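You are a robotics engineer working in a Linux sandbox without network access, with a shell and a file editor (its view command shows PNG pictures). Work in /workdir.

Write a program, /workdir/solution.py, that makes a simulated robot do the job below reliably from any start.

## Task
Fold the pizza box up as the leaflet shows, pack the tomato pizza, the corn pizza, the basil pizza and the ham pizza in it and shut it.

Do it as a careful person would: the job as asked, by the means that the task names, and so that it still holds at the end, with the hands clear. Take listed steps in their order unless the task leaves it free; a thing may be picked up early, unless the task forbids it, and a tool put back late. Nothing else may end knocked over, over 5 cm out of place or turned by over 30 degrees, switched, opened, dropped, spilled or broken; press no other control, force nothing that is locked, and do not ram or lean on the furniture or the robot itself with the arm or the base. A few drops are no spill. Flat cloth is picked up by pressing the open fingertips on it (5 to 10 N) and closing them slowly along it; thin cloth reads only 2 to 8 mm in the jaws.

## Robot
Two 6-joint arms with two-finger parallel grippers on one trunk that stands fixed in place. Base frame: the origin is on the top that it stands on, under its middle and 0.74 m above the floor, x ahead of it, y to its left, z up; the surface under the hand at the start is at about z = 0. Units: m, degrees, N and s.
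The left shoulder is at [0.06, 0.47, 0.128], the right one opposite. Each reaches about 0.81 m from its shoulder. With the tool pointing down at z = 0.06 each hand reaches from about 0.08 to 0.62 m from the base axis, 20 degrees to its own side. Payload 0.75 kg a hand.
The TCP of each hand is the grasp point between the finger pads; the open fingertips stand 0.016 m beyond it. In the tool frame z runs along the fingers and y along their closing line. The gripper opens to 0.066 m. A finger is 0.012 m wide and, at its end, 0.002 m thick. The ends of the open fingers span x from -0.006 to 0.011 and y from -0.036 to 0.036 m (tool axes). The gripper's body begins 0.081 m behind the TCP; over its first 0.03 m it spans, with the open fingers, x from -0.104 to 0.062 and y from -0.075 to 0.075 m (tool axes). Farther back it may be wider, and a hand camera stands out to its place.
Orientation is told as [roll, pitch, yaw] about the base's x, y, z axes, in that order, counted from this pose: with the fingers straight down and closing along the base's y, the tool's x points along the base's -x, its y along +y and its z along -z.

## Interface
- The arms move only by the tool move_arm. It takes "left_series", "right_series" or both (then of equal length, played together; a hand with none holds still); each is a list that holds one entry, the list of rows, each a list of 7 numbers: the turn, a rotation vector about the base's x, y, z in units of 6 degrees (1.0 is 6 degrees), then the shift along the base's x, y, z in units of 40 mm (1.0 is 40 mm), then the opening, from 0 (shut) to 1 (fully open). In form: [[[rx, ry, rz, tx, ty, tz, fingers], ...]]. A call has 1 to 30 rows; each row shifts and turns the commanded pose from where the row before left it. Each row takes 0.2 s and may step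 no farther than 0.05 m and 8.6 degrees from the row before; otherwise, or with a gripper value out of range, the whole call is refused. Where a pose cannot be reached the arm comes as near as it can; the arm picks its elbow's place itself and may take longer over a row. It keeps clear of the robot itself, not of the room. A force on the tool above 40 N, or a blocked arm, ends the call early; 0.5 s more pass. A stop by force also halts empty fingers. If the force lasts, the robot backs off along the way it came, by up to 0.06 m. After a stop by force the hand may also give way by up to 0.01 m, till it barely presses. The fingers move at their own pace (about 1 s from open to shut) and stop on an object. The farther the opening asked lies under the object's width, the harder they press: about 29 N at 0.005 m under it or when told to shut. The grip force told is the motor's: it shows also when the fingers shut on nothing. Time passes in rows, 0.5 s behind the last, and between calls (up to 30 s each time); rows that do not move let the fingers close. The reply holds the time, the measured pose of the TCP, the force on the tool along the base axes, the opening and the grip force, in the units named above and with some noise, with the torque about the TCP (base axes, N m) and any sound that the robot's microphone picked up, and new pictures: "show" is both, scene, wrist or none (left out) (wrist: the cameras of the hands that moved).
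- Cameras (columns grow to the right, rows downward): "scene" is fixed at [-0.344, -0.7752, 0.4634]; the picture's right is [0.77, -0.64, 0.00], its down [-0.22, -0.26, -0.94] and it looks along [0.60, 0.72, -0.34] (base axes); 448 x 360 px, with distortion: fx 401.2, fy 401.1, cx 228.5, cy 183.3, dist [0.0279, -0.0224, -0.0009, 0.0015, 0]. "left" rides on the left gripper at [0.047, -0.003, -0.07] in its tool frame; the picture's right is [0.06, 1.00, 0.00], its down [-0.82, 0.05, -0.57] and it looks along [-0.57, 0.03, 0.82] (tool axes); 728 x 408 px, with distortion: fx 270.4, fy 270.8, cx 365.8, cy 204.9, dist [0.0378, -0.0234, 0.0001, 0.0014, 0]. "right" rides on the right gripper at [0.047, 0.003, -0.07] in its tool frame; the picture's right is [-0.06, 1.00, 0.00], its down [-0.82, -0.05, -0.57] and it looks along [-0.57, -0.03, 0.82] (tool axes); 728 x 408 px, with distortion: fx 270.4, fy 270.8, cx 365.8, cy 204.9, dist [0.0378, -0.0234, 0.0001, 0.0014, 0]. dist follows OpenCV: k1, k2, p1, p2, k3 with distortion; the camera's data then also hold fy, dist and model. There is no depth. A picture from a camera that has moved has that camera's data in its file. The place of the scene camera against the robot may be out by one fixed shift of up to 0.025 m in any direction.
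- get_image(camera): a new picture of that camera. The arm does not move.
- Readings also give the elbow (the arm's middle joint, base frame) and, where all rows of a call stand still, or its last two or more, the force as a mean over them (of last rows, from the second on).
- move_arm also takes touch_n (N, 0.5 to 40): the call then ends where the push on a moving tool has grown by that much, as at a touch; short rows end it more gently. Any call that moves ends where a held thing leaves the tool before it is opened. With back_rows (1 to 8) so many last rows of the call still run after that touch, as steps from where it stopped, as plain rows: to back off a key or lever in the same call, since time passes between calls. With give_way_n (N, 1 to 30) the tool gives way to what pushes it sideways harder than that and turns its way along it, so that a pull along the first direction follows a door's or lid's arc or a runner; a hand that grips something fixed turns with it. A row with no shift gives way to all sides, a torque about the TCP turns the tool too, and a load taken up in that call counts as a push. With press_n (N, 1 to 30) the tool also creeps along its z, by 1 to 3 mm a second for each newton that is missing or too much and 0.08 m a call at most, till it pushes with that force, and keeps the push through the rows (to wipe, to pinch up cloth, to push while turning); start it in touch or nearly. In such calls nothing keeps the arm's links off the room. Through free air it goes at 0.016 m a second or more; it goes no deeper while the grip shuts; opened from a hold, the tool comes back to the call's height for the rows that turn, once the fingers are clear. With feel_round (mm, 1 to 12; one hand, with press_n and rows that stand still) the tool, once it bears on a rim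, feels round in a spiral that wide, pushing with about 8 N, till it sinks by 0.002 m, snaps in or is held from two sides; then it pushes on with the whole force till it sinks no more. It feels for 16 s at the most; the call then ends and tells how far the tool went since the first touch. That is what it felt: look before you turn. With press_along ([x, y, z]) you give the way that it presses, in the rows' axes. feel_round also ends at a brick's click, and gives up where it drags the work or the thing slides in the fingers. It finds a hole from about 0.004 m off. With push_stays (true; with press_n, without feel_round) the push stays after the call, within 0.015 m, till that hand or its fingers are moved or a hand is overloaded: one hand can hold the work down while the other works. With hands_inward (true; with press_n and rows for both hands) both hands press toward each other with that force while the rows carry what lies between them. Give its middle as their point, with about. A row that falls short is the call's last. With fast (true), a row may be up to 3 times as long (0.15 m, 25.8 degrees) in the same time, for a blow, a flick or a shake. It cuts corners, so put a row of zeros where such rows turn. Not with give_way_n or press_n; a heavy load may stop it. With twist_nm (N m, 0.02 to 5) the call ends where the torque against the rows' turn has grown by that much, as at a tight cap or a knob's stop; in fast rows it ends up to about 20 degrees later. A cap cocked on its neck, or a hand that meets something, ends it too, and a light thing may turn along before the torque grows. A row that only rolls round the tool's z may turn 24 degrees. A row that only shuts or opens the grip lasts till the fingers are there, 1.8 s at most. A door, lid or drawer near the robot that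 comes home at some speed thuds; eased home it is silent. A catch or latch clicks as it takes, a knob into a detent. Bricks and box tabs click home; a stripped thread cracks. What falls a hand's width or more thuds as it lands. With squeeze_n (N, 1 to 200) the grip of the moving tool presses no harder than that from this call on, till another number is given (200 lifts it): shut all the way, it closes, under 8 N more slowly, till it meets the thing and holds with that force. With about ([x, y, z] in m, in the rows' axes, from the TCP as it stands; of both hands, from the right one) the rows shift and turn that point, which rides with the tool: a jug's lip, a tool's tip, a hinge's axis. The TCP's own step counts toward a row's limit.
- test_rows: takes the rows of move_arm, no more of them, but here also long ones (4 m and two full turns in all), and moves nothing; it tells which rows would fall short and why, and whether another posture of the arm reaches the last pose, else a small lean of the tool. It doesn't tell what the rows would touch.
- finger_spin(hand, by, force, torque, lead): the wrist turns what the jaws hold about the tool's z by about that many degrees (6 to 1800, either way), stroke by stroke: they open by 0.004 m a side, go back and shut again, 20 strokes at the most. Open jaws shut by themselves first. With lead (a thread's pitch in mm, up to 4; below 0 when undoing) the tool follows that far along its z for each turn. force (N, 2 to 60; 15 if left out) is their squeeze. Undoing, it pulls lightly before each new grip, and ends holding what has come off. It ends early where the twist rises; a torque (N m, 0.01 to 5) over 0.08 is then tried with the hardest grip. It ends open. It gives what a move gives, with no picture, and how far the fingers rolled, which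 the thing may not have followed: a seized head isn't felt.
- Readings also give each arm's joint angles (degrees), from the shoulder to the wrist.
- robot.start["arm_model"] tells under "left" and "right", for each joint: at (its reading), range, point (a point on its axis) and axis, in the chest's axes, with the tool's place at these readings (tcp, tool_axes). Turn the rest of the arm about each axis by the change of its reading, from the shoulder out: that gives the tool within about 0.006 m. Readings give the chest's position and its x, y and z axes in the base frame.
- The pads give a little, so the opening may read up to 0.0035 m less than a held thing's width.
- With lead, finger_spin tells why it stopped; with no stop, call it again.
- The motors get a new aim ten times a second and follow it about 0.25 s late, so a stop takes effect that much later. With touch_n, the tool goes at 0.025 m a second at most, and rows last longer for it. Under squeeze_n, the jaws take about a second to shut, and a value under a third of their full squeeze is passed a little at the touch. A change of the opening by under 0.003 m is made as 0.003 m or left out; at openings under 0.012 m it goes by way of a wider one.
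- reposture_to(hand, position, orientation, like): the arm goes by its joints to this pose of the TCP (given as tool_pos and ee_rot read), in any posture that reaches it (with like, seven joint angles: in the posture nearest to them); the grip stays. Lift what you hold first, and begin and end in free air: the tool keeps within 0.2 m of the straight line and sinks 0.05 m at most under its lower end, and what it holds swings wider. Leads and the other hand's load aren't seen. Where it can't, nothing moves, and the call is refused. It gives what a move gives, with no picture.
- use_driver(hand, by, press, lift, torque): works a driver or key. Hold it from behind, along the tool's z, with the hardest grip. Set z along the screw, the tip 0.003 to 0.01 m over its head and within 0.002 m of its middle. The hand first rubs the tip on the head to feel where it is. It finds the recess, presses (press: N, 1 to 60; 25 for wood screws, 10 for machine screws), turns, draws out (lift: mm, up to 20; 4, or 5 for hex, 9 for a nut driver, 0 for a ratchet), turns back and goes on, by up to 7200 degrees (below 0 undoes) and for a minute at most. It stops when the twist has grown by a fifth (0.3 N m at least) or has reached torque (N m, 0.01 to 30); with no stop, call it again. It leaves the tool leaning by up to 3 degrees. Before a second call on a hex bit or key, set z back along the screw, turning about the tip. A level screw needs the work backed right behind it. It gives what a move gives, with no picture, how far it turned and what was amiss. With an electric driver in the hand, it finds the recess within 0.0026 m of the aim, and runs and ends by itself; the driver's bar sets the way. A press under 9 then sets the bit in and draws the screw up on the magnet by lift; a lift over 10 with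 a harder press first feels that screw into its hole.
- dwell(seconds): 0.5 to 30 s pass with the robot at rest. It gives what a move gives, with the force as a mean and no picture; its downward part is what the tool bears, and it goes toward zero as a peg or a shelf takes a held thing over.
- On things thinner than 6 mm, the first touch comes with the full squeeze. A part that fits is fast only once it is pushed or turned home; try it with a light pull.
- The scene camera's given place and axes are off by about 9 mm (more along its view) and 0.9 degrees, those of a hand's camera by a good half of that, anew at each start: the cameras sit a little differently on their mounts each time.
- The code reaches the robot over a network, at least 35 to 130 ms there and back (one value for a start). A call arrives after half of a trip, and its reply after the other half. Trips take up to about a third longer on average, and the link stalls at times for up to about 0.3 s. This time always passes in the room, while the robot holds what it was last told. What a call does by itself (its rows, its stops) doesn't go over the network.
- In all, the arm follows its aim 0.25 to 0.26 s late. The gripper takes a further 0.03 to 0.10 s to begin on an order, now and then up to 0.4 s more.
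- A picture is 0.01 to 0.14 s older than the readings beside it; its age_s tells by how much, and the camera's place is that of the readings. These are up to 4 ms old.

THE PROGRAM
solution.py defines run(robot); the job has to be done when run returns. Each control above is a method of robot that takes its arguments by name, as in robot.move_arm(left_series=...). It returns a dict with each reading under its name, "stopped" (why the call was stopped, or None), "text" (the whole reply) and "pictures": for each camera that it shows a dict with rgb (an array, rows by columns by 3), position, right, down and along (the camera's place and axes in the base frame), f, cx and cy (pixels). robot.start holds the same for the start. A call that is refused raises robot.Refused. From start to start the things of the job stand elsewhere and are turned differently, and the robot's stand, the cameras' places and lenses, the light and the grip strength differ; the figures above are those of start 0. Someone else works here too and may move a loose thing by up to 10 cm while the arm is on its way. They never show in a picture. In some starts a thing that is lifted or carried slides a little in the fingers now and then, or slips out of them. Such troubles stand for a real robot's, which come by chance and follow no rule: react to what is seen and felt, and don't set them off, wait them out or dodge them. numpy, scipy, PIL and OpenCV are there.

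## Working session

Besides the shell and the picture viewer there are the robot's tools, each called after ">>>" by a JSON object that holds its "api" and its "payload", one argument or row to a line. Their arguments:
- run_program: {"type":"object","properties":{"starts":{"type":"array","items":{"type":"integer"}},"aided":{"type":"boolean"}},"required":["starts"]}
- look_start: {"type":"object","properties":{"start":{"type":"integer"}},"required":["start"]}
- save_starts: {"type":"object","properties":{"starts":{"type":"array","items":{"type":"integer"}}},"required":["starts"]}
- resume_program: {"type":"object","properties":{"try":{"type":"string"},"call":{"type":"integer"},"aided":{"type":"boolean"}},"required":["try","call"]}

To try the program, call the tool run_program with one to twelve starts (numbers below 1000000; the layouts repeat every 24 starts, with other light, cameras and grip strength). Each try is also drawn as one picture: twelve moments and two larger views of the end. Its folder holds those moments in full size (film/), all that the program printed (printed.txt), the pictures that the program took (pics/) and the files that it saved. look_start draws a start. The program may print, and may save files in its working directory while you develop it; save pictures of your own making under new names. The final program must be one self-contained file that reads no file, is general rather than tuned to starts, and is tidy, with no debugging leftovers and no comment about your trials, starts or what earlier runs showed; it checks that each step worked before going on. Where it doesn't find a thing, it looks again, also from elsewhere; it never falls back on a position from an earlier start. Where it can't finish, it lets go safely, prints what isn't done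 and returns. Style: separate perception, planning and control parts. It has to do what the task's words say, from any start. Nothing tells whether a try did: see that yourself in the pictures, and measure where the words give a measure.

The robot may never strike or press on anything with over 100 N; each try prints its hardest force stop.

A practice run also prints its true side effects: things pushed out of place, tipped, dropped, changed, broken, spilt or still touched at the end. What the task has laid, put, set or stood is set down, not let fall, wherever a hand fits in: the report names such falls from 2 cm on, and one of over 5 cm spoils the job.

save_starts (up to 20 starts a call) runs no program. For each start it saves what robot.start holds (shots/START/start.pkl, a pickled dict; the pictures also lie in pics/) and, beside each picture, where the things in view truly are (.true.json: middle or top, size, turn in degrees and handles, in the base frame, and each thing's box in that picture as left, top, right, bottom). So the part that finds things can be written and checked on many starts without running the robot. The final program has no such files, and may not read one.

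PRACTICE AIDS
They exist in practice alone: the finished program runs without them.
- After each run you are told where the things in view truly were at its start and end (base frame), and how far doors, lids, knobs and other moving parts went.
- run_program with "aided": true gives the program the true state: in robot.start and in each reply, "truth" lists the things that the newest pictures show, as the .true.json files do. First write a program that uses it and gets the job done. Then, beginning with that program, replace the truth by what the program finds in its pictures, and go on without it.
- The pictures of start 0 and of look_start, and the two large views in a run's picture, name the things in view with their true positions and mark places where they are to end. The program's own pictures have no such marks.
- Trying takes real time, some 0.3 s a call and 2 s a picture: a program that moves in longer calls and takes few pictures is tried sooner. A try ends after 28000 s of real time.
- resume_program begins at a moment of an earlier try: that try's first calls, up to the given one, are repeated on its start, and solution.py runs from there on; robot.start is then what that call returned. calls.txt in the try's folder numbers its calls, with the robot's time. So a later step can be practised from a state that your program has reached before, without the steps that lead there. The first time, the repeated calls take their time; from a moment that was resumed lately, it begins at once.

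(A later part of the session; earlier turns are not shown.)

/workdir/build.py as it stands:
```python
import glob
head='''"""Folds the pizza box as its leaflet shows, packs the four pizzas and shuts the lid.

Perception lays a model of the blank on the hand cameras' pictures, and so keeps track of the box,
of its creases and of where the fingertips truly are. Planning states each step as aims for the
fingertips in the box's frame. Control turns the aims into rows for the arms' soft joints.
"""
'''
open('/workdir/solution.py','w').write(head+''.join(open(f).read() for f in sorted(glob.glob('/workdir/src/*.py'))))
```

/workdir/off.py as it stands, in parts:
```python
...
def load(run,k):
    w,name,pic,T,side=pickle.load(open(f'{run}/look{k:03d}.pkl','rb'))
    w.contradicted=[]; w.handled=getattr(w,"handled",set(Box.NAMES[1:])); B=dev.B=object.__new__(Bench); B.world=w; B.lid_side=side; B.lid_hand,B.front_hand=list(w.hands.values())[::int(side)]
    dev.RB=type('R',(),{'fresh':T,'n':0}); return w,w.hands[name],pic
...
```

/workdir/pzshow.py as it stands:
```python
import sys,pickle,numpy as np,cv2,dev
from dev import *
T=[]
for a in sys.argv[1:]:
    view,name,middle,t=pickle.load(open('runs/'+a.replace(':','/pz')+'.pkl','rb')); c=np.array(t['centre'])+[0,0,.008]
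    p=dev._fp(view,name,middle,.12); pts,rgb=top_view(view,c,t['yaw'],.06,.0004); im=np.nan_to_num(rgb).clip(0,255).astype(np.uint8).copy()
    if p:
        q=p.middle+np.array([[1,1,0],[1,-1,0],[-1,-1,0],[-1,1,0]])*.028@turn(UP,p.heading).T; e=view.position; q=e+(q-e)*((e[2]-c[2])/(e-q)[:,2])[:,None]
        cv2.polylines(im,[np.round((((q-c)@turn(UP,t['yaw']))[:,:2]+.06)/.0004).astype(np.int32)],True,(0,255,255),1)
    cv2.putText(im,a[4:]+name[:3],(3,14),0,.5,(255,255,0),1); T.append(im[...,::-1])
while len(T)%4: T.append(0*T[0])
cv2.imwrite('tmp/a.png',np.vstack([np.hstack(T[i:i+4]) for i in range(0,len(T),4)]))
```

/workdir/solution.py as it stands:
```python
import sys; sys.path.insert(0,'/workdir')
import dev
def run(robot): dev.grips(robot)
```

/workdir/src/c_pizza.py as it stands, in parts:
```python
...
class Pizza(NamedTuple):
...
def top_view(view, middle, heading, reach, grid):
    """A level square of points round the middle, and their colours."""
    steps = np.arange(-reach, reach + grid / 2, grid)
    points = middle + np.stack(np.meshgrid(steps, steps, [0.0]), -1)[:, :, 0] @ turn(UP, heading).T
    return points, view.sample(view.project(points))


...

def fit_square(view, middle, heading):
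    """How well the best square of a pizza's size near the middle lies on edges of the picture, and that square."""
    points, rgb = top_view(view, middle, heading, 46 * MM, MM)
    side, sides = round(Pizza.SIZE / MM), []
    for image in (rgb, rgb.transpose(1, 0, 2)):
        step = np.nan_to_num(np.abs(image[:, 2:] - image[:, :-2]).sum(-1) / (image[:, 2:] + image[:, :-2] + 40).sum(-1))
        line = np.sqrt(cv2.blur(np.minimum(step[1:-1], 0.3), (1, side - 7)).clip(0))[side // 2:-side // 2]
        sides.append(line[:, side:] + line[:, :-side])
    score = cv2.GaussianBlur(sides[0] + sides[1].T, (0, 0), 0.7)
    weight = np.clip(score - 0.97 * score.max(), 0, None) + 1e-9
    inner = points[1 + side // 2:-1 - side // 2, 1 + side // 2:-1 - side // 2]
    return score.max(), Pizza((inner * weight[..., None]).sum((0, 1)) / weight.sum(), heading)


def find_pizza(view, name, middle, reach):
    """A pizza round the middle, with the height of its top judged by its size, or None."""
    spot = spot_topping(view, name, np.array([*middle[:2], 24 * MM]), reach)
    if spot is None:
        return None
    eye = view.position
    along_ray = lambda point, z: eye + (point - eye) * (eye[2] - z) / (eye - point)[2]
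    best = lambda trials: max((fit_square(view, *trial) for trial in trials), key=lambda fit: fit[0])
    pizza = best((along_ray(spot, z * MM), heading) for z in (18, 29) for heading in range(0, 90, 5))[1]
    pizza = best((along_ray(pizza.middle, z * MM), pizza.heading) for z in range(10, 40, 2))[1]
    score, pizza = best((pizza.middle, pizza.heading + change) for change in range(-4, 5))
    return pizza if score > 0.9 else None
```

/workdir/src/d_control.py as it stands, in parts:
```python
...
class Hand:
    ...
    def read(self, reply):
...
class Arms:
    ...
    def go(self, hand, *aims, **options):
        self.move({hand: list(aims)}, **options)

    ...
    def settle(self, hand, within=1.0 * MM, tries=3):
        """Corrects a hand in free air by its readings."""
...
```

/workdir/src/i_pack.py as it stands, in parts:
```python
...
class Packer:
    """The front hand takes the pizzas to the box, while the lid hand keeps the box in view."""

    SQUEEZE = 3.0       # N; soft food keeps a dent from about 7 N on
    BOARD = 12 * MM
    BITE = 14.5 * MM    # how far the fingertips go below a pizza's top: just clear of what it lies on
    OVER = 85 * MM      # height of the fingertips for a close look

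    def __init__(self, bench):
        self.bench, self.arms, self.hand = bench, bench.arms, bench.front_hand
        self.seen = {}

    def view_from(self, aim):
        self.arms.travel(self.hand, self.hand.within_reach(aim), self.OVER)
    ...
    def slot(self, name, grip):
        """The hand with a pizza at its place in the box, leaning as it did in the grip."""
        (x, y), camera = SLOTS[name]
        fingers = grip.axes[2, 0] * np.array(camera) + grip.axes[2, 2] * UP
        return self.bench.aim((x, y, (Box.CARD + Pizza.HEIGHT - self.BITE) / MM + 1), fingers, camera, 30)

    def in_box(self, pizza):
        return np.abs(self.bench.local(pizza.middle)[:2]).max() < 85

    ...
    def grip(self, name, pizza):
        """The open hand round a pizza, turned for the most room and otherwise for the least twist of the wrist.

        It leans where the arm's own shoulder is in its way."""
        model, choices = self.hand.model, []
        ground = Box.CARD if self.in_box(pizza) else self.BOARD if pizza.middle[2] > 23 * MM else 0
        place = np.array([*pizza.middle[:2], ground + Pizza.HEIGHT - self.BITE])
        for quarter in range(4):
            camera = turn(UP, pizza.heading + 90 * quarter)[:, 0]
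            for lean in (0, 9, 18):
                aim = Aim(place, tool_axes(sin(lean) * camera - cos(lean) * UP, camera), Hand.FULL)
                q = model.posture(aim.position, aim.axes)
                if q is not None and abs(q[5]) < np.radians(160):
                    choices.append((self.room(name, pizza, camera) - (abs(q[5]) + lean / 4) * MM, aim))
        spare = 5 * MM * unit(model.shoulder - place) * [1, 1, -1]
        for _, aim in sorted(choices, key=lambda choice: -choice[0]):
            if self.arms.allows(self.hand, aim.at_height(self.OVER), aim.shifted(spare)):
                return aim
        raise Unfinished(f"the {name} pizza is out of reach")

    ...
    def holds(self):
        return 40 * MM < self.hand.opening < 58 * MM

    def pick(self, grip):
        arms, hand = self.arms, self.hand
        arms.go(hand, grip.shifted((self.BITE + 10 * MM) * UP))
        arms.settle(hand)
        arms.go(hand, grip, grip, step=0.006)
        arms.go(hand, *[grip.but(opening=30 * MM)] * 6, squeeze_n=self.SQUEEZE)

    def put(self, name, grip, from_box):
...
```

View /workdir/tmp/a.png

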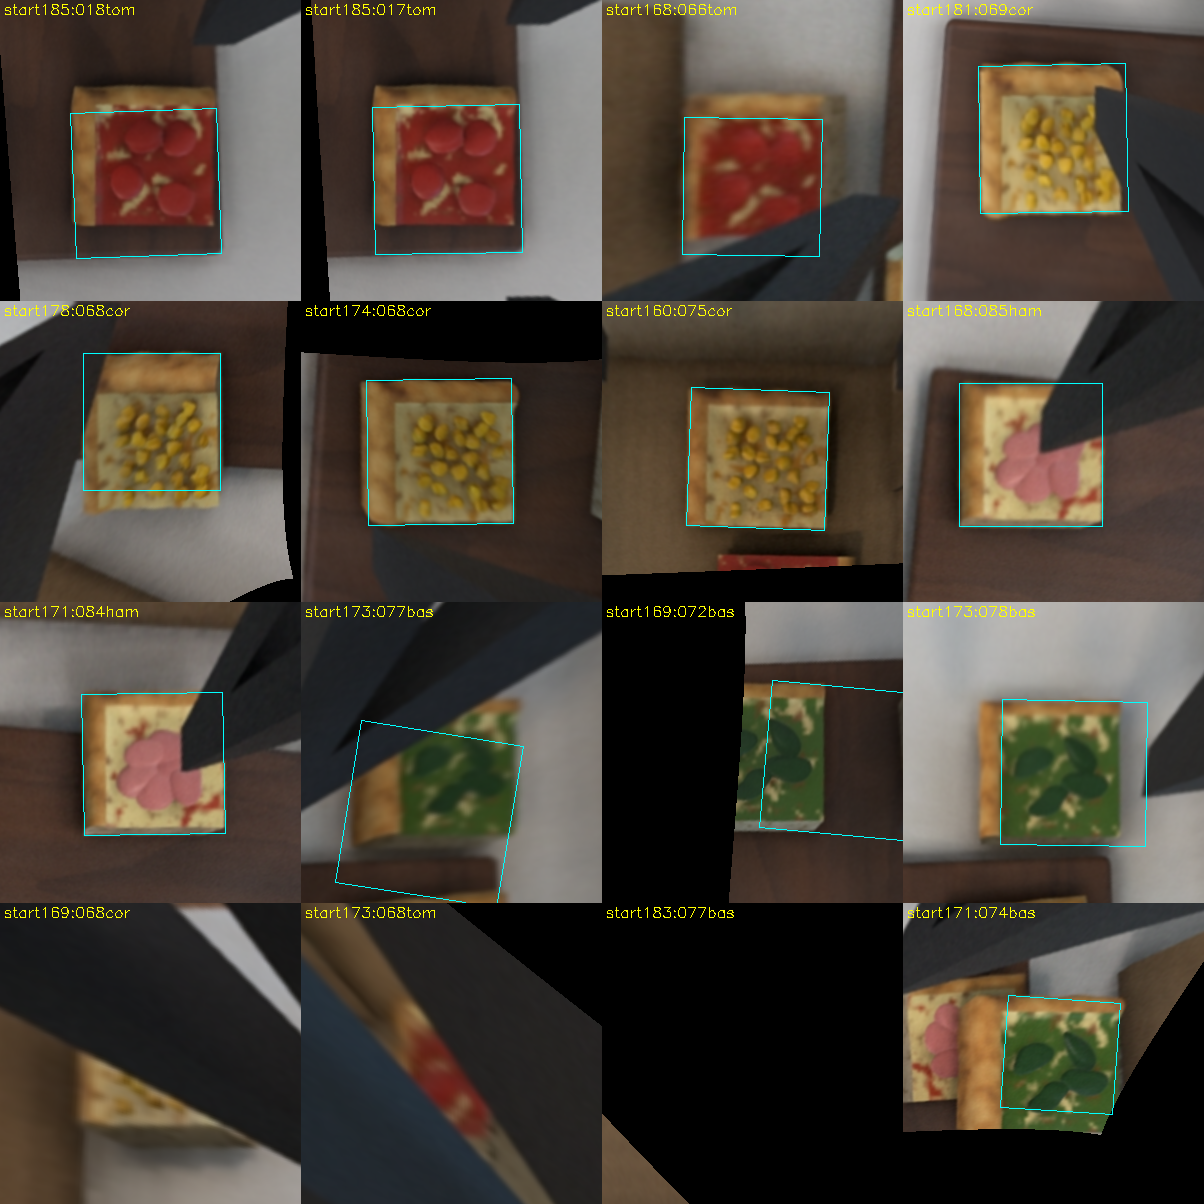

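```bash
cd /workdir && cp src/c_pizza.py old/c_pizza_v2.py && python3 - <<'EOF'
s=open('src/c_pizza.py').read()
a=s.index('def fit_square'); b=s.index('def find_pizza')
new='''def fit_square(view, middle, heading):
    """How well the best square of a pizza's size near the middle fits, and that square.

    Its sides are to lie on edges of the picture, with stronger colours inside than outside."""
    points, rgb = top_view(view, middle, heading, 46 * MM, MM)
    side, sides = round(Pizza.SIZE / MM), []
    along = lambda image: cv2.blur(np.nan_to_num(image[1:-1]), (1, side - 7))[side // 2:-side // 2]
    for image in (rgb, rgb.transpose(1, 0, 2)):
        before, after = image[:, :-2], image[:, 2:]
        step = np.abs(after - before).sum(-1) / (after + before + 40).sum(-1)
        edge = np.sqrt(along(np.minimum(step, 0.3)).clip(0))
        colour = np.ptp(image, axis=-1)
        rise = W * along((colour[:, 2:] - colour[:, :-2]) / (colour[:, 2:] + colour[:, :-2] + C))
        sides.append((edge + rise)[:, :-side] + (edge - rise)[:, side:])
    score = cv2.GaussianBlur(sides[0] + sides[1].T, (0, 0), 0.7)
    weight = np.clip(score - 0.97 * score.max(), 0, None) + 1e-9
    inner = points[1 + side // 2:-1 - side // 2, 1 + side // 2:-1 - side // 2]
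    return score.max(), Pizza((inner * weight[..., None]).sum((0, 1)) / weight.sum(), heading)


import os
W=float(os.environ.get('W',1)); C=float(os.environ.get('C',30))
'''
open('src/c_pizza.py','w').write(s[:a]+new+s[b:])
EOF
for w in 0.5 1; do echo W $w; W=$w python3 pztest.py w$w 20; done
```

```text
W 0.5
663 none [('108_start169/pz068.pkl', 'corn'), ('108_start171/pz070.pkl', 'corn'), ('108_start173/pz068.pkl', 'tomato'), ('108_start173/pz071.pkl', 'corn'), ('108_start178/pz062.pkl', 'tomato'), ('108_start183/pz077.pkl', 'basil'), ('108_start183/pz081.pkl', 'ham')] time 0.1608584980799242
lateral [ 1.   2.2  3.3  7.5 39.4] z [ 1.5  2.3  4.2 12.5 24. ] yaw [ 0.  1.  1.  2. 30.] score [1.1 1.5 2.  2.5]
108_start173/pz077.pkl basil [-30.9 -24.5  22.  -29. ] 1.3 z 17 tilt 0
108_start171/pz074.pkl basil [  6.   29.3 -24.    1. ] 1.48 z 46 tilt 0
108_start168/pz079.pkl basil [  5.4  14.4 -24.    1. ] 1.64 z 46 tilt 0
108_start168/pz078.pkl basil [  5.    9.5 -20.    0. ] 1.67 z 46 tilt 0
108_start171/pz076.pkl basil [  3.3   9.9 -20.    1. ] 1.58 z 46 tilt 0
108_start168/pz077.pkl basil [ 1.4  8.  -6.   0. ] 1.73 z 46 tilt 0
108_start181/pz069.pkl corn [-1.9  7.4  9.   0. ] 2.0 z 29 tilt 0
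108_start171/pz075.pkl basil [  2.5   6.9 -22.    0. ] 1.32 z 46 tilt 0
108_start178/pz068.pkl corn [-0.   6.3 -2.   0. ] 1.83 z 29 tilt 0
108_start174/pz068.pkl corn [5.  3.8 6.  0. ] 2.12 z 29 tilt 0
108_start168/pz072.pkl corn [ 0.5 -5.4 -9.   0. ] 1.36 z 39 tilt 23
108_start168/pz085.pkl ham [ 3.3 -3.2  5.  -1. ] 2.09 z 29 tilt 0
107_start160/pz075.pkl corn [-4.   2.1 -0.   1. ] 2.24 z 20 tilt 0
108_start181/pz065.pkl tomato [  2.3  -3.3 -15.   -1. ] 1.81 z 27 tilt 23
107_start160/pz073.pkl corn [ 3.3 -2.1  3.   0. ] 2.59 z 29 tilt 0
108_start171/pz084.pkl ham [ 0.2 -3.9  3.  -1. ] 2.02 z 29 tilt 0
108_start178/pz073.pkl basil [-3.4  1.6 -0.   2. ] 1.75 z 37 tilt 19
107_start160/pz070.pkl tomato [ 1.9 -3.1  1.   0. ] 2.43 z 29 tilt 0
108_start169/pz063.pkl tomato [  1.1  -3.3 -10.5   0. ] 1.83 z 26 tilt 21
107_start160/pz078.pkl basil [-3.1  1.3 -2.   0. ] 2.04 z 20 tilt 0
W 1
663 none [('108_start169/pz068.pkl', 'corn'), ('108_start171/pz070.pkl', 'corn'), ('108_start173/pz068.pkl', 'tomato'), ('108_start173/pz071.pkl', 'corn'), ('108_start178/pz062.pkl', 'tomato'), ('108_start183/pz077.pkl', 'basil'), ('108_start183/pz081.pkl', 'ham')] time 0.16021282532635858
lateral [ 1.   2.2  3.2  6.7 37.6] z [ 2.   2.5  4.  10.2 26. ] yaw [ 0.  1.  1.  2. 31.] score [1.3 1.7 2.5 3. ]
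108_start173/pz077.pkl basil [-30.  -22.8  22.  -30. ] 1.5 z 17 tilt 0
108_start171/pz074.pkl basil [  6.9  31.6 -26.    1. ] 1.73 z 46 tilt 0
108_start168/pz079.pkl basil [  5.2  14.4 -24.    1. ] 1.89 z 46 tilt 0
108_start168/pz078.pkl basil [  5.4  11.3 -24.    0. ] 1.93 z 46 tilt 0
108_start168/pz077.pkl basil [ 1.  8. -6.  0.] 2.15 z 46 tilt 0
108_start181/pz069.pkl corn [-1.8  7.5  8.5  0. ] 2.45 z 29 tilt 0
108_start171/pz075.pkl basil [  3.    6.1 -20.    1. ] 1.63 z 46 tilt 0
108_start168/pz082.pkl basil [ 0.8  6.6 -8.  -1. ] 1.64 z 20 tilt 0
108_start174/pz068.pkl corn [5.1 3.6 6.  1. ] 2.52 z 29 tilt 0
108_start168/pz072.pkl corn [ 0.  -5.1 -9.   0. ] 1.55 z 39 tilt 23
107_start160/pz075.pkl corn [-4.   1.9  0.   1. ] 2.71 z 20 tilt 0
108_start178/pz073.pkl basil [-4.   1.6  2.   1. ] 2.1 z 37 tilt 19
108_start168/pz085.pkl ham [ 2.8 -3.2  5.  -1. ] 2.49 z 29 tilt 0
107_start160/pz073.pkl corn [ 3.3 -2.3  3.   0. ] 3.23 z 29 tilt 0
107_start160/pz070.pkl tomato [ 2.  -3.3  1.   0. ] 3.09 z 29 tilt 0
108_start171/pz084.pkl ham [ 0.3 -3.6  3.  -1. ] 2.47 z 29 tilt 0
108_start181/pz065.pkl tomato [  2.4  -2.6 -15.5   0. ] 2.25 z 27 tilt 23
116_start184/pz010.pkl basil [-1.6  2.9  0.   0. ] 2.77 z 29 tilt 0
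107_start160/pz078.pkl basil [-3.1  1.2 -2.   0. ] 2.42 z 20 tilt 0
108_start169/pz063.pkl tomato [  0.5  -3.2 -11.    0. ] 2.27 z 26 tilt 21
```

```bash
cd /workdir && sed -i 's/for z in (18, 29) for heading/for z in (18, 29, 46) for heading/; s/for z in range(10, 40, 2))/for z in range(10, 52, 2))/' src/c_pizza.py && for w in 0.6; do echo W $w; W=$w python3 pztest.py w$w 20; done; W=0.6 C=15 python3 pztest.py w 14;  W=0.6 C=60 python3 pztest.py w 14
```

```text
W 0.6
663 none [('108_start169/pz068.pkl', 'corn'), ('108_start171/pz070.pkl', 'corn'), ('108_start173/pz068.pkl', 'tomato'), ('108_start173/pz071.pkl', 'corn'), ('108_start178/pz062.pkl', 'tomato'), ('108_start183/pz077.pkl', 'basil'), ('108_start183/pz081.pkl', 'ham')] time 0.21917009281716554
lateral [ 1.   2.2  3.8  7.  37. ] z [ 1.5  2.3  6.  18.  25. ] yaw [ 0.  1.  1.  2. 31.] score [1.2 1.6 2.1 2.6]
108_start173/pz077.pkl basil [-29.6 -22.3  20.  -30. ] 1.33 z 17 tilt 0
108_start169/pz072.pkl basil [  9.3 -28.2  17.5  -2. ] 1.53 z 29 tilt 0
108_start171/pz074.pkl basil [ 14.7 -24.3 -18.   -4. ] 1.74 z 46 tilt 0
108_start168/pz078.pkl basil [  5.6  11.4 -25.    1. ] 1.71 z 46 tilt 0
108_start168/pz072.pkl corn [  1.5 -12.6   8.  -30. ] 1.46 z 39 tilt 23
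108_start174/pz073.pkl basil [-3.5  9.5 11.   0. ] 1.25 z 38 tilt 19
108_start181/pz069.pkl corn [-1.9  7.7  9.   0. ] 2.09 z 29 tilt 0
108_start178/pz068.pkl corn [ 0.   6.3 -2.   0. ] 1.9 z 29 tilt 0
116_start195/pz016.pkl basil [-2.7 -5.4 19.   0. ] 2.45 z 29 tilt 0
117_start185/pz020.pkl basil [-0.7 -5.9 22.  -1. ] 2.52 z 29 tilt 0
108_start174/pz068.pkl corn [4.6 3.6 6.  1. ] 2.21 z 29 tilt 0
116_start185/pz019.pkl basil [-0.1 -5.4 22.   0. ] 2.55 z 29 tilt 0
108_start168/pz085.pkl ham [ 3.5 -3.2  4.  -2. ] 2.14 z 29 tilt 0
116_start186/pz014.pkl tomato [-1.6 -4.4 20.   0. ] 2.52 z 29 tilt 0
107_start160/pz075.pkl corn [-4.  2.  0.  1.] 2.34 z 20 tilt 0
116_start209/pz020.pkl basil [-2.  -3.8 18.   0. ] 2.4 z 29 tilt 0
108_start183/pz070.pkl corn [ 0.5 -4.1  6.  -1. ] 2.17 z 29 tilt 0
108_start181/pz065.pkl tomato [  2.3  -3.3 -15.   -1. ] 1.91 z 27 tilt 23
107_start160/pz073.pkl corn [ 3.3 -2.2  3.   0. ] 2.72 z 29 tilt 0
108_start168/pz077.pkl basil [ 0.4  3.8 -3.   1. ] 1.94 z 46 tilt 0
663 none [('108_start169/pz068.pkl', 'corn'), ('108_start171/pz070.pkl', 'corn'), ('108_start173/pz068.pkl', 'tomato'), ('108_start173/pz071.pkl', 'corn'), ('108_start178/pz062.pkl', 'tomato'), ('108_start183/pz077.pkl', 'basil'), ('108_start183/pz081.pkl', 'ham')] time 0.23019665326827612
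lateral [ 1.   2.2  3.8  7.  36.9] z [ 1.5  2.   6.  18.  25. ] yaw [ 0.  1.  1.  2. 31.] score [1.3 1.6 2.2 2.7]
108_start173/pz077.pkl basil [-29.5 -22.2  20.  -30. ] 1.39 z 17 tilt 0
108_start169/pz072.pkl basil [  9.2 -29.   17.5  -2. ] 1.61 z 29 tilt 0
108_start171/pz074.pkl basil [ 14.7 -24.3 -18.   -4. ] 1.8 z 46 tilt 0
108_start168/pz078.pkl basil [  5.7  11.3 -25.    1. ] 1.78 z 46 tilt 0
108_start168/pz072.pkl corn [  1.5 -12.5   8.  -30. ] 1.54 z 39 tilt 23
108_start174/pz073.pkl basil [-3.4  9.3 11.   0. ] 1.3 z 38 tilt 19
108_start181/pz069.pkl corn [-1.8  7.6  8.   0. ] 2.16 z 29 tilt 0
108_start178/pz068.pkl corn [ 0.   6.4 -2.   0. ] 1.98 z 29 tilt 0
116_start195/pz016.pkl basil [-2.7 -5.3 19.   0. ] 2.56 z 29 tilt 0
117_start185/pz020.pkl basil [-0.7 -5.9 22.  -1. ] 2.67 z 29 tilt 0
108_start174/pz068.pkl corn [4.8 3.4 6.  1. ] 2.3 z 29 tilt 0
116_start185/pz019.pkl basil [-0.2 -5.5 22.   0. ] 2.7 z 29 tilt 0
108_start168/pz085.pkl ham [ 3.5 -3.2  4.  -2. ] 2.21 z 29 tilt 0
116_start186/pz014.pkl tomato [-1.6 -4.3 20.   0. ] 2.67 z 29 tilt 0
663 none [('108_start169/pz068.pkl', 'corn'), ('108_start171/pz070.pkl', 'corn'), ('108_start173/pz068.pkl', 'tomato'), ('108_start173/pz071.pkl', 'corn'), ('108_start178/pz062.pkl', 'tomato'), ('108_start183/pz077.pkl', 'basil'), ('108_start183/pz081.pkl', 'ham')] time 0.2328950912884098
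lateral [ 1.   2.2  3.8  6.9 38.8] z [ 1.5  2.   6.  18.  23. ] yaw [ 0.  1.  1.  2. 31.] score [1.2 1.5 2.  2.4]
108_start173/pz077.pkl basil [-30.3 -24.2  22.  -30. ] 1.26 z 17 tilt 0
108_start169/pz072.pkl basil [  9.3 -28.1  17.5  -2. ] 1.47 z 29 tilt 0
108_start171/pz074.pkl basil [ 14.7 -24.4 -18.   -4. ] 1.67 z 46 tilt 0
108_start168/pz072.pkl corn [  1.3 -12.8   8.  -30. ] 1.37 z 39 tilt 23
108_start168/pz078.pkl basil [  4.9   9.5 -21.    0. ] 1.64 z 46 tilt 0
108_start174/pz073.pkl basil [-3.5  9.5 11.   0. ] 1.18 z 38 tilt 19
108_start181/pz069.pkl corn [-1.9  7.2  9.  -1. ] 1.98 z 29 tilt 0
108_start178/pz068.pkl corn [ 0.   6.3 -2.   0. ] 1.8 z 29 tilt 0
108_start174/pz068.pkl corn [5.  3.8 6.  0. ] 2.09 z 29 tilt 0
116_start195/pz016.pkl basil [-2.6 -5.4 20.   0. ] 2.32 z 29 tilt 0
117_start185/pz020.pkl basil [-0.7 -5.9 22.  -1. ] 2.35 z 29 tilt 0
116_start185/pz019.pkl basil [-0.2 -5.4 23.   0. ] 2.39 z 29 tilt 0
116_start186/pz014.pkl tomato [-1.6 -4.4 20.   0. ] 2.36 z 29 tilt 0
108_start168/pz085.pkl ham [ 3.3 -3.2  4.  -1. ] 2.07 z 29 tilt 0
```

```bash
cd /workdir && W=0.6 python3 pzshow.py 108_start168:077 108_start168:078 108_start168:079 108_start171:075 108_start171:076 116_start195:016 117_start185:020 116_start186:014 && grep -n "basil" runs/108_start168/log.txt | head -20 && grep -n "basil" runs/108_start171/log.txt | head; grep -i "broken\|dent" runs/108_start168/*.txt runs/108_start171/*.txt | head -5
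```

```text
144: pizza 76 c668 basil at [  35. -318.   28.] score 1.84 err [ 7.  0. -1.] 0 tilt 0
145:!! inject way basil at [  30. -200.   46.] call 676
149: pizza 77 c684 basil at [  29. -179.   24.] score 1.44 err [  9.  25. -22.] 0 tilt 0
150: pizza 78 c688 basil at [  32. -194.   22.] score 1.45 err [ 12.  10. -24.] 2 tilt 0
151: pizza 79 c692 basil at [  31. -191.   22.] score 1.44 err [ 11.  13. -24.] 2 tilt 0
153: pizza 81 c717 basil at [ 25. -55.  18.] score 1.50 err [ 6. -2. -2.] 1 tilt 0
154: pizza 82 c721 basil at [ 25. -51.  18.] score 1.49 err [ 6.  2. -2.] 2 tilt 0
156: pizza 84 c742 basil at [ 29. -40.  20.] score 1.51 err [6. 0. 0.] 1 tilt 0
139: pizza 73 c628 basil at [  50. -286.   28.] score 1.91 err [-5. -1. -1.] 0 tilt 0
140:!! inject way basil at [  32. -173.   46.] call 636
144: pizza 74 c643 basil at [  39. -140.   16.] score 1.17 err [  5.  32. -30.] 4 tilt 0
145: pizza 75 c647 basil at [  35. -166.   24.] score 1.01 err [  1.   6. -22.] 1 tilt 0
146: pizza 76 c652 basil at [  30. -162.   24.] score 1.38 err [ -4.  10. -22.] 1 tilt 0
148: pizza 78 c675 basil at [ 28. -54.  16.] score 1.54 err [-1. -3. -4.] -1 tilt 0
149: pizza 79 c680 basil at [ 28. -53.  16.] score 1.50 err [-1. -2. -4.] -1 tilt 0
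151: pizza 81 c701 basil at [ 28. -39.  20.] score 1.60 err [-1. -2.  0.] 1 tilt 0
```

View /workdir/tmp/a.png

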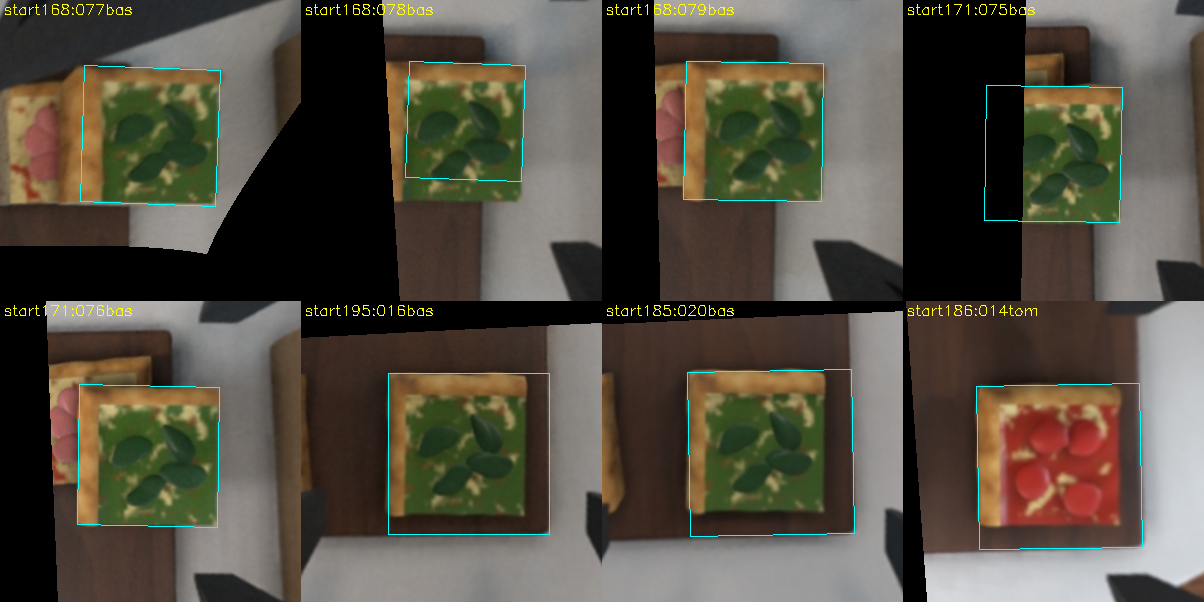

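```bash
cd /workdir && python3 - <<'EOF'
s=open('src/c_pizza.py').read()
s=s.replace('''        colour = np.ptp(image, axis=-1)
        rise = W * along((colour[:, 2:] - colour[:, :-2]) / (colour[:, 2:] + colour[:, :-2] + C))
''','''        colour = np.ptp(image, axis=-1)
        colour = np.clip(colour / (np.median(np.nan_to_num(colour[30:-30, 30:-30])) + 1), C, 1)
        rise = W * along(colour[:, 2:] - colour[:, :-2])
''').replace("os.environ.get('C',30)","os.environ.get('C',.5)")
open('src/c_pizza.py','w').write(s)
EOF
W=1 python3 pztest.py w 16; W=2 python3 pztest.py w 16
```

```text
663 none [('108_start169/pz068.pkl', 'corn'), ('108_start171/pz070.pkl', 'corn'), ('108_start173/pz068.pkl', 'tomato'), ('108_start173/pz071.pkl', 'corn'), ('108_start178/pz062.pkl', 'tomato'), ('108_start183/pz077.pkl', 'basil'), ('108_start183/pz081.pkl', 'ham')] time 0.23003303375359213
lateral [ 1.   2.1  3.   5.6 29.9] z [ 1.   3.   4.2 10.9 23. ] yaw [0. 1. 1. 2. 6.] score [1.4 1.9 2.6 3. ]
108_start171/pz074.pkl basil [  6.6  29.1 -23.    1. ] 1.81 z 46 tilt 0
108_start168/pz072.pkl corn [ -3.  -20.5  12.    0. ] 1.67 z 39 tilt 23
108_start174/pz073.pkl basil [-5.1 11.  14.5  2. ] 1.43 z 38 tilt 19
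108_start169/pz072.pkl basil [ 8.2 -4.3 18.5 -1. ] 1.61 z 29 tilt 0
108_start181/pz069.pkl corn [-2.9  7.4 10.  -1. ] 2.45 z 29 tilt 0
108_start174/pz068.pkl corn [5.7 3.  3.5 0. ] 2.69 z 29 tilt 0
108_start178/pz073.pkl basil [-4.8  3.2  6.   2. ] 2.03 z 37 tilt 19
108_start169/pz063.pkl tomato [  1.9  -5.  -14.5   0. ] 2.19 z 26 tilt 21
108_start168/pz077.pkl basil [ 0.7  5.1 -3.   1. ] 2.4 z 46 tilt 0
108_start168/pz082.pkl basil [ 0.   5.1 -1.   0. ] 1.86 z 20 tilt 0
107_start160/pz075.pkl corn [-4.   1.5  1.   1. ] 2.74 z 20 tilt 0
107_start160/pz073.pkl corn [ 3.2 -2.3  2.   0. ] 3.09 z 29 tilt 0
108_start171/pz079.pkl basil [ 0.8  3.9 -1.  -1. ] 2.01 z 20 tilt 0
107_start155/pz070.pkl corn [ 3.2  1.9 -3.   1. ] 2.72 z 20 tilt 0
107_start160/pz069.pkl tomato [ 2.2 -3.   2.   0. ] 2.79 z 29 tilt 0
107_start160/pz070.pkl tomato [ 1.7 -3.2  0.   0. ] 2.81 z 29 tilt 0
663 none [('108_start169/pz068.pkl', 'corn'), ('108_start171/pz070.pkl', 'corn'), ('108_start173/pz068.pkl', 'tomato'), ('108_start173/pz071.pkl', 'corn'), ('108_start178/pz062.pkl', 'tomato'), ('108_start183/pz077.pkl', 'basil'), ('108_start183/pz081.pkl', 'ham')] time 0.24057317103735462
lateral [ 1.   2.1  3.1  7.1 31. ] z [ 1.5  4.   5.  11.6 23. ] yaw [0. 1. 1. 2. 6.] score [1.9 2.5 3.6 4.2]
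108_start169/pz072.pkl basil [ 11.9 -28.6  21.    0. ] 2.28 z 29 tilt 0
108_start171/pz074.pkl basil [  6.5  29.1 -23.    1. ] 2.39 z 46 tilt 0
108_start168/pz072.pkl corn [ -3.3 -20.1  13.    1. ] 2.19 z 39 tilt 23
108_start178/pz068.pkl corn [ 1.1 15.  16.  -1. ] 3.11 z 29 tilt 0
108_start171/pz079.pkl basil [  0.6 -13.2   1.    0. ] 2.67 z 20 tilt 0
108_start174/pz073.pkl basil [-5.2 11.1 15.   2. ] 1.89 z 38 tilt 19
108_start181/pz069.pkl corn [-3.1  7.4 10.5  0. ] 3.35 z 29 tilt 0
108_start174/pz068.pkl corn [5.5 3.2 4.  0. ] 3.73 z 29 tilt 0
108_start178/pz073.pkl basil [-4.9  3.4  6.   2. ] 2.71 z 37 tilt 19
108_start168/pz082.pkl basil [ 0.9  5.7 -4.  -1. ] 2.45 z 20 tilt 0
108_start169/pz063.pkl tomato [  1.9  -5.2 -14.    0. ] 2.94 z 26 tilt 21
108_start168/pz077.pkl basil [ 0.4  5.  -2.   1. ] 3.45 z 46 tilt 0
107_start160/pz073.pkl corn [ 3.2 -2.1  3.   0. ] 4.24 z 29 tilt 0
107_start155/pz070.pkl corn [ 3.1  2.2 -5.   0. ] 3.68 z 20 tilt 0
107_start160/pz075.pkl corn [-3.4  1.6  0.   1. ] 3.76 z 20 tilt 0
108_start168/pz066.pkl tomato [ 0.   3.6 -1.  -1. ] 2.72 z 17 tilt 0
```

```bash
cd /workdir && W=1 python3 pztest.py w1 0 && W=0.7 python3 pztest.py w07 10 && python3 - <<'EOF'
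import pickle,numpy as np
for tag in ('base','w1','w07'):
    R=[r for r in pickle.load(open(f'tmp/pzres_{tag}.pkl','rb')) if r[2] is not None]; print(tag)
    for z in (17,20,29,46):
        Z=np.array([r[2][2]+r[3][2]*1000 for r in R if abs(r[3][2]*1000-z)<1.5 and r[5]<3]); print('  ',z,len(Z),np.percentile(Z,[0,1,10,50,90,99,100]).round())
    print('   tilted',[(r[0][14:-4],round(r[3][2]*1000),round(r[2][2]+r[3][2]*1000),r[2][:2].round().astype(int).tolist()) for r in R if r[5]>=3])
EOF
```

```text
663 none [('108_start169/pz068.pkl', 'corn'), ('108_start171/pz070.pkl', 'corn'), ('108_start173/pz068.pkl', 'tomato'), ('108_start173/pz071.pkl', 'corn'), ('108_start178/pz062.pkl', 'tomato'), ('108_start183/pz077.pkl', 'basil'), ('108_start183/pz081.pkl', 'ham')] time 0.245285240952965
lateral [ 1.   2.1  3.   5.6 29.9] z [ 1.   3.   4.2 10.9 23. ] yaw [0. 1. 1. 2. 6.] score [1.4 1.9 2.6 3. ]
663 none [('108_start169/pz068.pkl', 'corn'), ('108_start171/pz070.pkl', 'corn'), ('108_start173/pz068.pkl', 'tomato'), ('108_start173/pz071.pkl', 'corn'), ('108_start178/pz062.pkl', 'tomato'), ('108_start183/pz077.pkl', 'basil'), ('108_start183/pz081.pkl', 'ham')] time 0.23265470314888934
lateral [ 0.9  2.2  3.2  9.2 30.2] z [ 1.   3.   4.2 14.2 25. ] yaw [0. 1. 1. 2. 6.] score [1.3 1.7 2.3 2.6]
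108_start171/pz074.pkl basil [  6.8  29.4 -23.    1. ] 1.62 z 46 tilt 0
108_start169/pz072.pkl basil [  9.8 -28.5  18.   -1. ] 1.67 z 29 tilt 0
108_start168/pz077.pkl basil [  2.3  29.9 -25.    1. ] 2.02 z 46 tilt 0
108_start173/pz077.pkl basil [ -6.6 -25.   22.    1. ] 1.38 z 17 tilt 0
108_start168/pz072.pkl corn [ -3.5 -23.   14.    1. ] 1.55 z 39 tilt 23
108_start174/pz073.pkl basil [-4.8  9.9 12.5  2. ] 1.31 z 38 tilt 19
108_start168/pz078.pkl basil [  5.6   9.4 -21.    2. ] 1.89 z 46 tilt 0
108_start181/pz069.pkl corn [-2.8  7.2  9.5 -1. ] 2.17 z 29 tilt 0
108_start174/pz068.pkl corn [5.6 3.3 3.5 0. ] 2.38 z 29 tilt 0
108_start168/pz082.pkl basil [ 1.1  5.9 -5.  -1. ] 1.68 z 20 tilt 0
base
   17 12 [10. 10. 10. 16. 22. 36. 38.]
   20 86 [14. 16. 16. 18. 20. 20. 22.]
   29 529 [24. 26. 26. 28. 30. 33. 36.]
   46 6 [16. 16. 19. 23. 24. 24. 24.]
   tilted [('168/pz072', 39, 28, [7, -6]), ('168/pz073', 39, 38, [6, 1]), ('169/pz063', 26, 14, [-1, -4]), ('169/pz064', 26, 14, [-4, -2]), ('174/pz073', 38, 28, [-29, -9]), ('174/pz074', 38, 30, [1, 0]), ('174/pz075', 38, 38, [4, 1]), ('178/pz073', 37, 36, [1, 3]), ('178/pz074', 37, 38, [7, 3]), ('181/pz065', 27, 10, [3, -2]), ('181/pz066', 27, 16, [-1, 0]), ('181/pz078', 23, 20, [1, 3]), ('181/pz079', 23, 18, [1, 1])]
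w1
   17 12 [10. 10. 10. 14. 16. 18. 18.]
   20 86 [12. 12. 14. 16. 20. 20. 22.]
   29 529 [20. 24. 26. 28. 30. 32. 46.]
   46 6 [20. 21. 30. 43. 45. 46. 46.]
   tilted [('168/pz072', 39, 48, [4, -20]), ('168/pz073', 39, 44, [6, 2]), ('169/pz063', 26, 10, [0, -6]), ('169/pz064', 26, 12, [-4, -2]), ('174/pz073', 38, 50, [-4, 12]), ('174/pz074', 38, 28, [2, 0]), ('174/pz075', 38, 40, [4, 1]), ('178/pz073', 37, 40, [0, 5]), ('178/pz074', 37, 38, [6, 3]), ('181/pz065', 27, 10, [3, -2]), ('181/pz066', 27, 18, [3, 3]), ('181/pz078', 23, 20, [1, 3]), ('181/pz079', 23, 18, [2, 1])]
w07
   17 12 [10. 10. 10. 14. 16. 34. 36.]
   20 86 [12. 12. 16. 16. 20. 20. 22.]
   29 529 [20. 24. 26. 28. 30. 32. 46.]
   46 6 [18. 18. 19. 33. 45. 46. 46.]
   tilted [('168/pz072', 39, 50, [3, -23]), ('168/pz073', 39, 44, [6, 2]), ('169/pz063', 26, 10, [0, -6]), ('169/pz064', 26, 14, [-4, -2]), ('174/pz073', 38, 48, [-4, 11]), ('174/pz074', 38, 28, [2, 0]), ('174/pz075', 38, 40, [4, 0]), ('178/pz073', 37, 38, [1, 4]), ('178/pz074', 37, 38, [6, 3]), ('181/pz065', 27, 10, [3, -2]), ('181/pz066', 27, 18, [3, 3]), ('181/pz078', 23, 20, [1, 3]), ('181/pz079', 23, 18, [2, 1])]
```

```bash
cd /workdir && python3 - <<'EOF'
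s=open('src/c_pizza.py').read()
a=s.index('def fit_square'); b=s.index('def find_pizza')
new='''def fit_square(view, middle, heading):
    """How well the best square of a pizza's size near the middle fits, and that square.

    Its sides are to lie on edges of the picture, with stronger colours inside than outside."""
    points, rgb = top_view(view, middle, heading, 46 * MM, MM)
    vivid = np.ptp(rgb, axis=-1)
    vivid = np.clip(vivid / (np.median(np.nan_to_num(vivid[30:-30, 30:-30])) + 1), 0.5, 1)
    side, sides = round(Pizza.SIZE / MM), []
    along_side = lambda image: cv2.blur(np.nan_to_num(image[1:-1]), (1, side - 7))[side // 2:-side // 2]
    for image, colour in ((rgb, vivid), (rgb.transpose(1, 0, 2), vivid.T)):
        step = np.abs(image[:, 2:] - image[:, :-2]).sum(-1) / (image[:, 2:] + image[:, :-2] + 40).sum(-1)
        edge = np.sqrt(along_side(np.minimum(step, 0.3)).clip(0))
        rise = along_side(colour[:, 2:] - colour[:, :-2])
        sides.append((edge + rise)[:, :-side] + (edge - rise)[:, side:])
    score = cv2.GaussianBlur(sides[0] + sides[1].T, (0, 0), 0.7)
    weight = np.clip(score - 0.97 * score.max(), 0, None) + 1e-9
    inner = points[1 + side // 2:-1 - side // 2, 1 + side // 2:-1 - side // 2]
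    return score.max(), Pizza((inner * weight[..., None]).sum((0, 1)) / weight.sum(), heading)


'''
s=s[:a]+new+s[b:]
s=s.replace('return pizza if score > 0.9 else None','return pizza if score > 1 else None')
open('src/c_pizza.py','w').write(s)
s=open('src/i_pack.py').read()
s=s.replace('''        ground = Box.CARD if self.in_box(pizza) else self.BOARD if pizza.middle[2] > 23 * MM else 0
        place = np.array([*pizza.middle[:2], ground + Pizza.HEIGHT - self.BITE])
''','''        ground = Box.CARD if self.in_box(pizza) else self.BOARD if pizza.middle[2] > 19 * MM else 0
        top = max(ground + Pizza.HEIGHT, pizza.middle[2] - 4 * MM)      # it may lie on another pizza
        place = np.array([*pizza.middle[:2], top - self.BITE])
''')
s=s.replace('''            arms.settle(hand)
            arms.go(hand, *[self.slot(name, grip)] * 2, step=0.005)
''','''            arms.settle(hand)
        if self.holds():
            arms.go(hand, *[self.slot(name, grip)] * 2, step=0.005)
''')
s=s.replace("BITE = 14.5 * MM    #","BITE = 14 * MM      #")
open('src/i_pack.py','w').write(s)
EOF
python3 pztest.py fin 6; python3 - <<'EOF'
import pickle,numpy as np
R=[r for r in pickle.load(open('/workdir/tmp/pzres_fin.pkl','rb')) if r[2] is not None]
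print([(r[0][5:-4],r[1],round(r[2][2]+r[3][2]*1000)) for r in R if abs(r[3][2]*1000-29)<1.5 and r[5]<3 and not 24<=round(r[2][2]+r[3][2]*1000)<=33])
EOF
grep -n "def go" -A42 src/d_control.py; python3 mock.py | tail -5
```

```text
663 none [('108_start169/pz068.pkl', 'corn'), ('108_start171/pz070.pkl', 'corn'), ('108_start173/pz068.pkl', 'tomato'), ('108_start173/pz071.pkl', 'corn'), ('108_start178/pz062.pkl', 'tomato'), ('108_start183/pz077.pkl', 'basil'), ('108_start183/pz081.pkl', 'ham')] time 0.15469828126657062
lateral [ 1.   2.1  3.   5.6 29.9] z [ 1.   3.   4.2 10.9 23. ] yaw [0. 1. 1. 2. 6.] score [1.4 1.9 2.6 3. ]
108_start171/pz074.pkl basil [  6.6  29.1 -23.    1. ] 1.81 z 46 tilt 0
108_start168/pz072.pkl corn [ -3.  -20.5  12.    0. ] 1.67 z 39 tilt 23
108_start174/pz073.pkl basil [-5.1 11.  14.5  2. ] 1.43 z 38 tilt 19
108_start169/pz072.pkl basil [ 8.2 -4.3 18.5 -1. ] 1.61 z 29 tilt 0
108_start181/pz069.pkl corn [-2.9  7.4 10.  -1. ] 2.45 z 29 tilt 0
108_start174/pz068.pkl corn [5.7 3.  3.5 0. ] 2.69 z 29 tilt 0
[('108_start169/pz072', 'basil', 46), ('108_start178/pz068', 'corn', 20), ('108_start181/pz069', 'corn', 36)]
204:    def go(self, hand, *aims, **options):
205-        self.move({hand: list(aims)}, **options)
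206-
207-    def track(self, hand, *aims, rows=3, **options):
208-        """Goes through the aims in short calls, and after each makes up for what the load has bent the arm."""
209-        series = spaced(hand.aim, aims, 4 * MM, 4.0)
210-        for first in range(0, len(series), rows):
211-            self.go(hand, *series[first:first + rows], **options)
212-            hand.learn(0.7)
213-
214-    def travel(self, hand, goal, height):
215-        """Takes a hand through free air: up to this height, across with the wrist unwinding, and down."""
216-        raised = lambda aim: aim.but(push=(0, 0, 0)).at_height(max(height, aim.position[2]))
217-        if hand.was_halted:
218-            self.go(hand, raised(hand.aim))
219-            self.restart(hand, hand.q)
220-        hand.bias = np.zeros(6)
221-        start, end, model = raised(hand.aim), raised(goal), hand.model
222-        first, last = model.reach(start.position, start.axes, hand.aim_q)[0], model.posture(end.position, end.axes)
223-        if last is None:
224-            raise Unfinished(f"the {hand.name} hand cannot reach {end.position.round(3)}")
225-        across = []
226-        for share in np.linspace(0, 1, int(np.abs(last - first).max() / np.radians(15)) + 2)[1:-1]:
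227-            q = first + (last - first) * share
228-            position, axes = model.tip(q)
229-            aim = start.toward(end, share).but(axes=axes)
230-            across.append(aim if model.reach(aim.position, axes, q)[1] else aim.but(position=position))
231-        self.go(hand, start, *across, end, goal)
232-
233-    def settle(self, hand, within=1.0 * MM, tries=3):
234-        """Corrects a hand in free air by its readings."""
235-        for _ in range(tries):
236-            turned = np.linalg.norm(rotvec(hand.pose()[1] @ hand.aim.axes.T))
237-            near = np.linalg.norm(hand.miss()) < within and turned < np.radians(0.5)
238-            hand.learn()
239-            if near:
240-                break
241-            self.go(hand, hand.aim)
242-
243-    def dwell(self, seconds):
244-        self.call("dwell", seconds=seconds)
245-
246-    def picture(self, name):
```

```bash
cd /workdir && cat mock.py | head -40; python3 mock.py; echo rc $?; python3 build.py; python3 -c "import solution" && awk 'length>120' solution.py | wc -l && wc -l solution.py && cp solution.py old/final_v3.py; grep -n "print\|open(\|import" solution.py
```

```text
"""kinematic mock: runs the planner with perfect looks; reports joint ranges"""
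import sys; sys.path.insert(0,'/workdir')
import dev,pickle,json,glob,numpy as np
from dev import *
def truth(k):
    T={}
    for f in glob.glob(f'/workdir/shots/{k%24}/**/*.true.json',recursive=True):
        d=json.load(open(f)); d=d if isinstance(d,list) else d.get('things',d)
        for t in d: T[t['name']]=t
    return T
class R:
    class Refused(Exception): pass
def make(k):
    r=R(); r.start=pickle.load(open(f'/workdir/shots/{k}/start.pkl','rb')); b=Bench(r); A=b.arms; b.qs=[]; b.calls=0; b.rows=0; b.pics=0; dev.B=b; dev.log=lambda *a:0
    def move(ways,step=.03,degrees=6.5,**o):
        b.calls+=1
        for h,aims in ways.items():
            for a in spaced(h.aim,aims,step,degrees):
                try: h.commit(h.rows([a])[1])
                except Unfinished: print('UNREACHED',who(h),b.local(a.position),np.degrees(h.aim_q)); raise
                h.q=h.aim_q; h.opening=max(a.opening,.002); b.rows+=1; b.qs.append((who(h),b.step,np.degrees(h.q),a))
    def restart(h,q): h.q=h.aim_q=q; h.aim=Aim(*h.pose(),h.aim.opening); h.commanded=h.model.chain(q)[:2]; h.was_halted=False
    def look(h,wary=False): b.pics+=1; return True
    A.allows=lambda h,*a:all(h.model.posture(x.position,x.axes) is not None for x in a); b.world.rate=lambda *a:1; A.clicks=2; A.move=move; A.restart=restart; A.dwell=lambda s:0; b.look=look; b.world.touched=lambda *a:0
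    t=truth(k)['pizza box']
    def rough():
        for h in A.hands.values():
            s=np.sign(h.model.shoulder[1]); restart(h,h.model.posture(np.array([.2,.26*s,.2]),from_rpy([0,20,-70*s])))
        return [*t['centre'][:2],(np.radians(t['yaw']+90)+np.pi)%(2*np.pi)-np.pi]
    T=truth(k); P={}
    for n in SLOTS:
        t_=T.get(n+' pizza') or dict(centre=[.15,-.25*np.sign(np.cos(np.radians(t['yaw']))),0],yaw=0); P[n]=Pizza(np.array([*t_['centre'][:2],.029]),t_['yaw'])
    def fp(view,name,*a):
        if b.last.get(name): P[name]=b.last[name]
        return P[name]
    b.last={}; dev.find_pizza=fp; A.picture=lambda n:0; b.world.view=lambda *a:0; Packer.holds=lambda s:True
    if not hasattr(Packer,'put0'):
        Packer.put0=Packer.put
        def put(s,name,g,fb): s.put0(name,g,fb); s.bench.last[name]=s.seen[name]
        Packer.put=put
rc 0
0
1967 solution.py
7:import re
8:from contextlib import suppress
9:from copy import deepcopy
10:from typing import NamedTuple
12:import cv2
13:import numpy as np
14:from scipy.optimize import least_squares
1965:            print(f"Stopped, because {reason}. Not done: {', '.join(what for what, _ in STEPS[number:])}.")
1967:    print("The box is folded, holds the four pizzas and is shut.")
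```

```bash
cd /workdir && tail -18 mock.py; timeout 300 python3 mock.py 0 1 2 3 2>&1 | tail -12
```

```text
    if not hasattr(Packer,'put0'):
        Packer.put0=Packer.put
        def put(s,name,g,fb): s.put0(name,g,fb); s.bench.last[name]=s.seen[name]
        Packer.put=put
    b.rough_place=rough; b.find_camera=lambda h: b.travel(h,h.within_reach(b.overview(h,110,130)))
    return b
if __name__=='__main__':
    for k in map(int,sys.argv[1:]) if sys.argv[1:] else range(24):
        b=make(k)
        try:
            for b.step,(what,step) in enumerate(STEPS): step(b)
        except Unfinished as e: print(k,'FAIL',what,e,[f.name for f in traceback.extract_tb(e.__traceback__)][1:])
        if sys.argv[1:]:
            for w in 'LF':
                for s in range(len(STEPS)):
                    q=np.array([q for h,st,q,_ in b.qs if h==w and st==s])
                    if len(q): print(w,s,q.min(0).round(),q.max(0).round())
            print(k,'calls',b.calls,'rows',b.rows,'pics',b.pics)
L 5 [  32.  -27.   72.  -13.   54. -162.] [ 84.  31. 125.   0.  98. 125.]
L 6 [  32.  -38.   82.  -69.   35. -151.] [ 84.  18. 151.  32.  98.  43.]
L 7 [   3.  -36.   95.  -14.   29. -140.] [ 67.   4. 151.  48. 111. -37.]
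L 9 [ 15. -35.  93.  -6.  18. -95.] [ 70.   8. 143.  77.  98. -20.]
F 0 [ 32. -27.  38.  -8.  81. -81.] [ 77.  45. 109.  10. 116.  32.]
F 2 [  32.  -27.   45.   -6.   67. -161.] [ 82.  50. 109.  10. 109. 132.]
F 4 [ 32. -27.  71.  -5.  25. -41.] [ 74.  36. 117.  49. 101.  74.]
F 5 [ 32. -27.  72.  -5.  24. -41.] [ 74.  25. 113.  24.  99. -16.]
F 7 [ 32. -27.  72.  -5.  24. -41.] [ 74.  25. 110.  24.  99. -16.]
F 8 [  48.  -24.   44.   -3.   42. -116.] [ 79.  47. 143.  15.  91.  78.]
F 9 [ 32. -27.  74.  -5.  23. -60.] [ 78.  25. 131.  40.  98.  78.]
3 calls 450 rows 4123 pics 68
```

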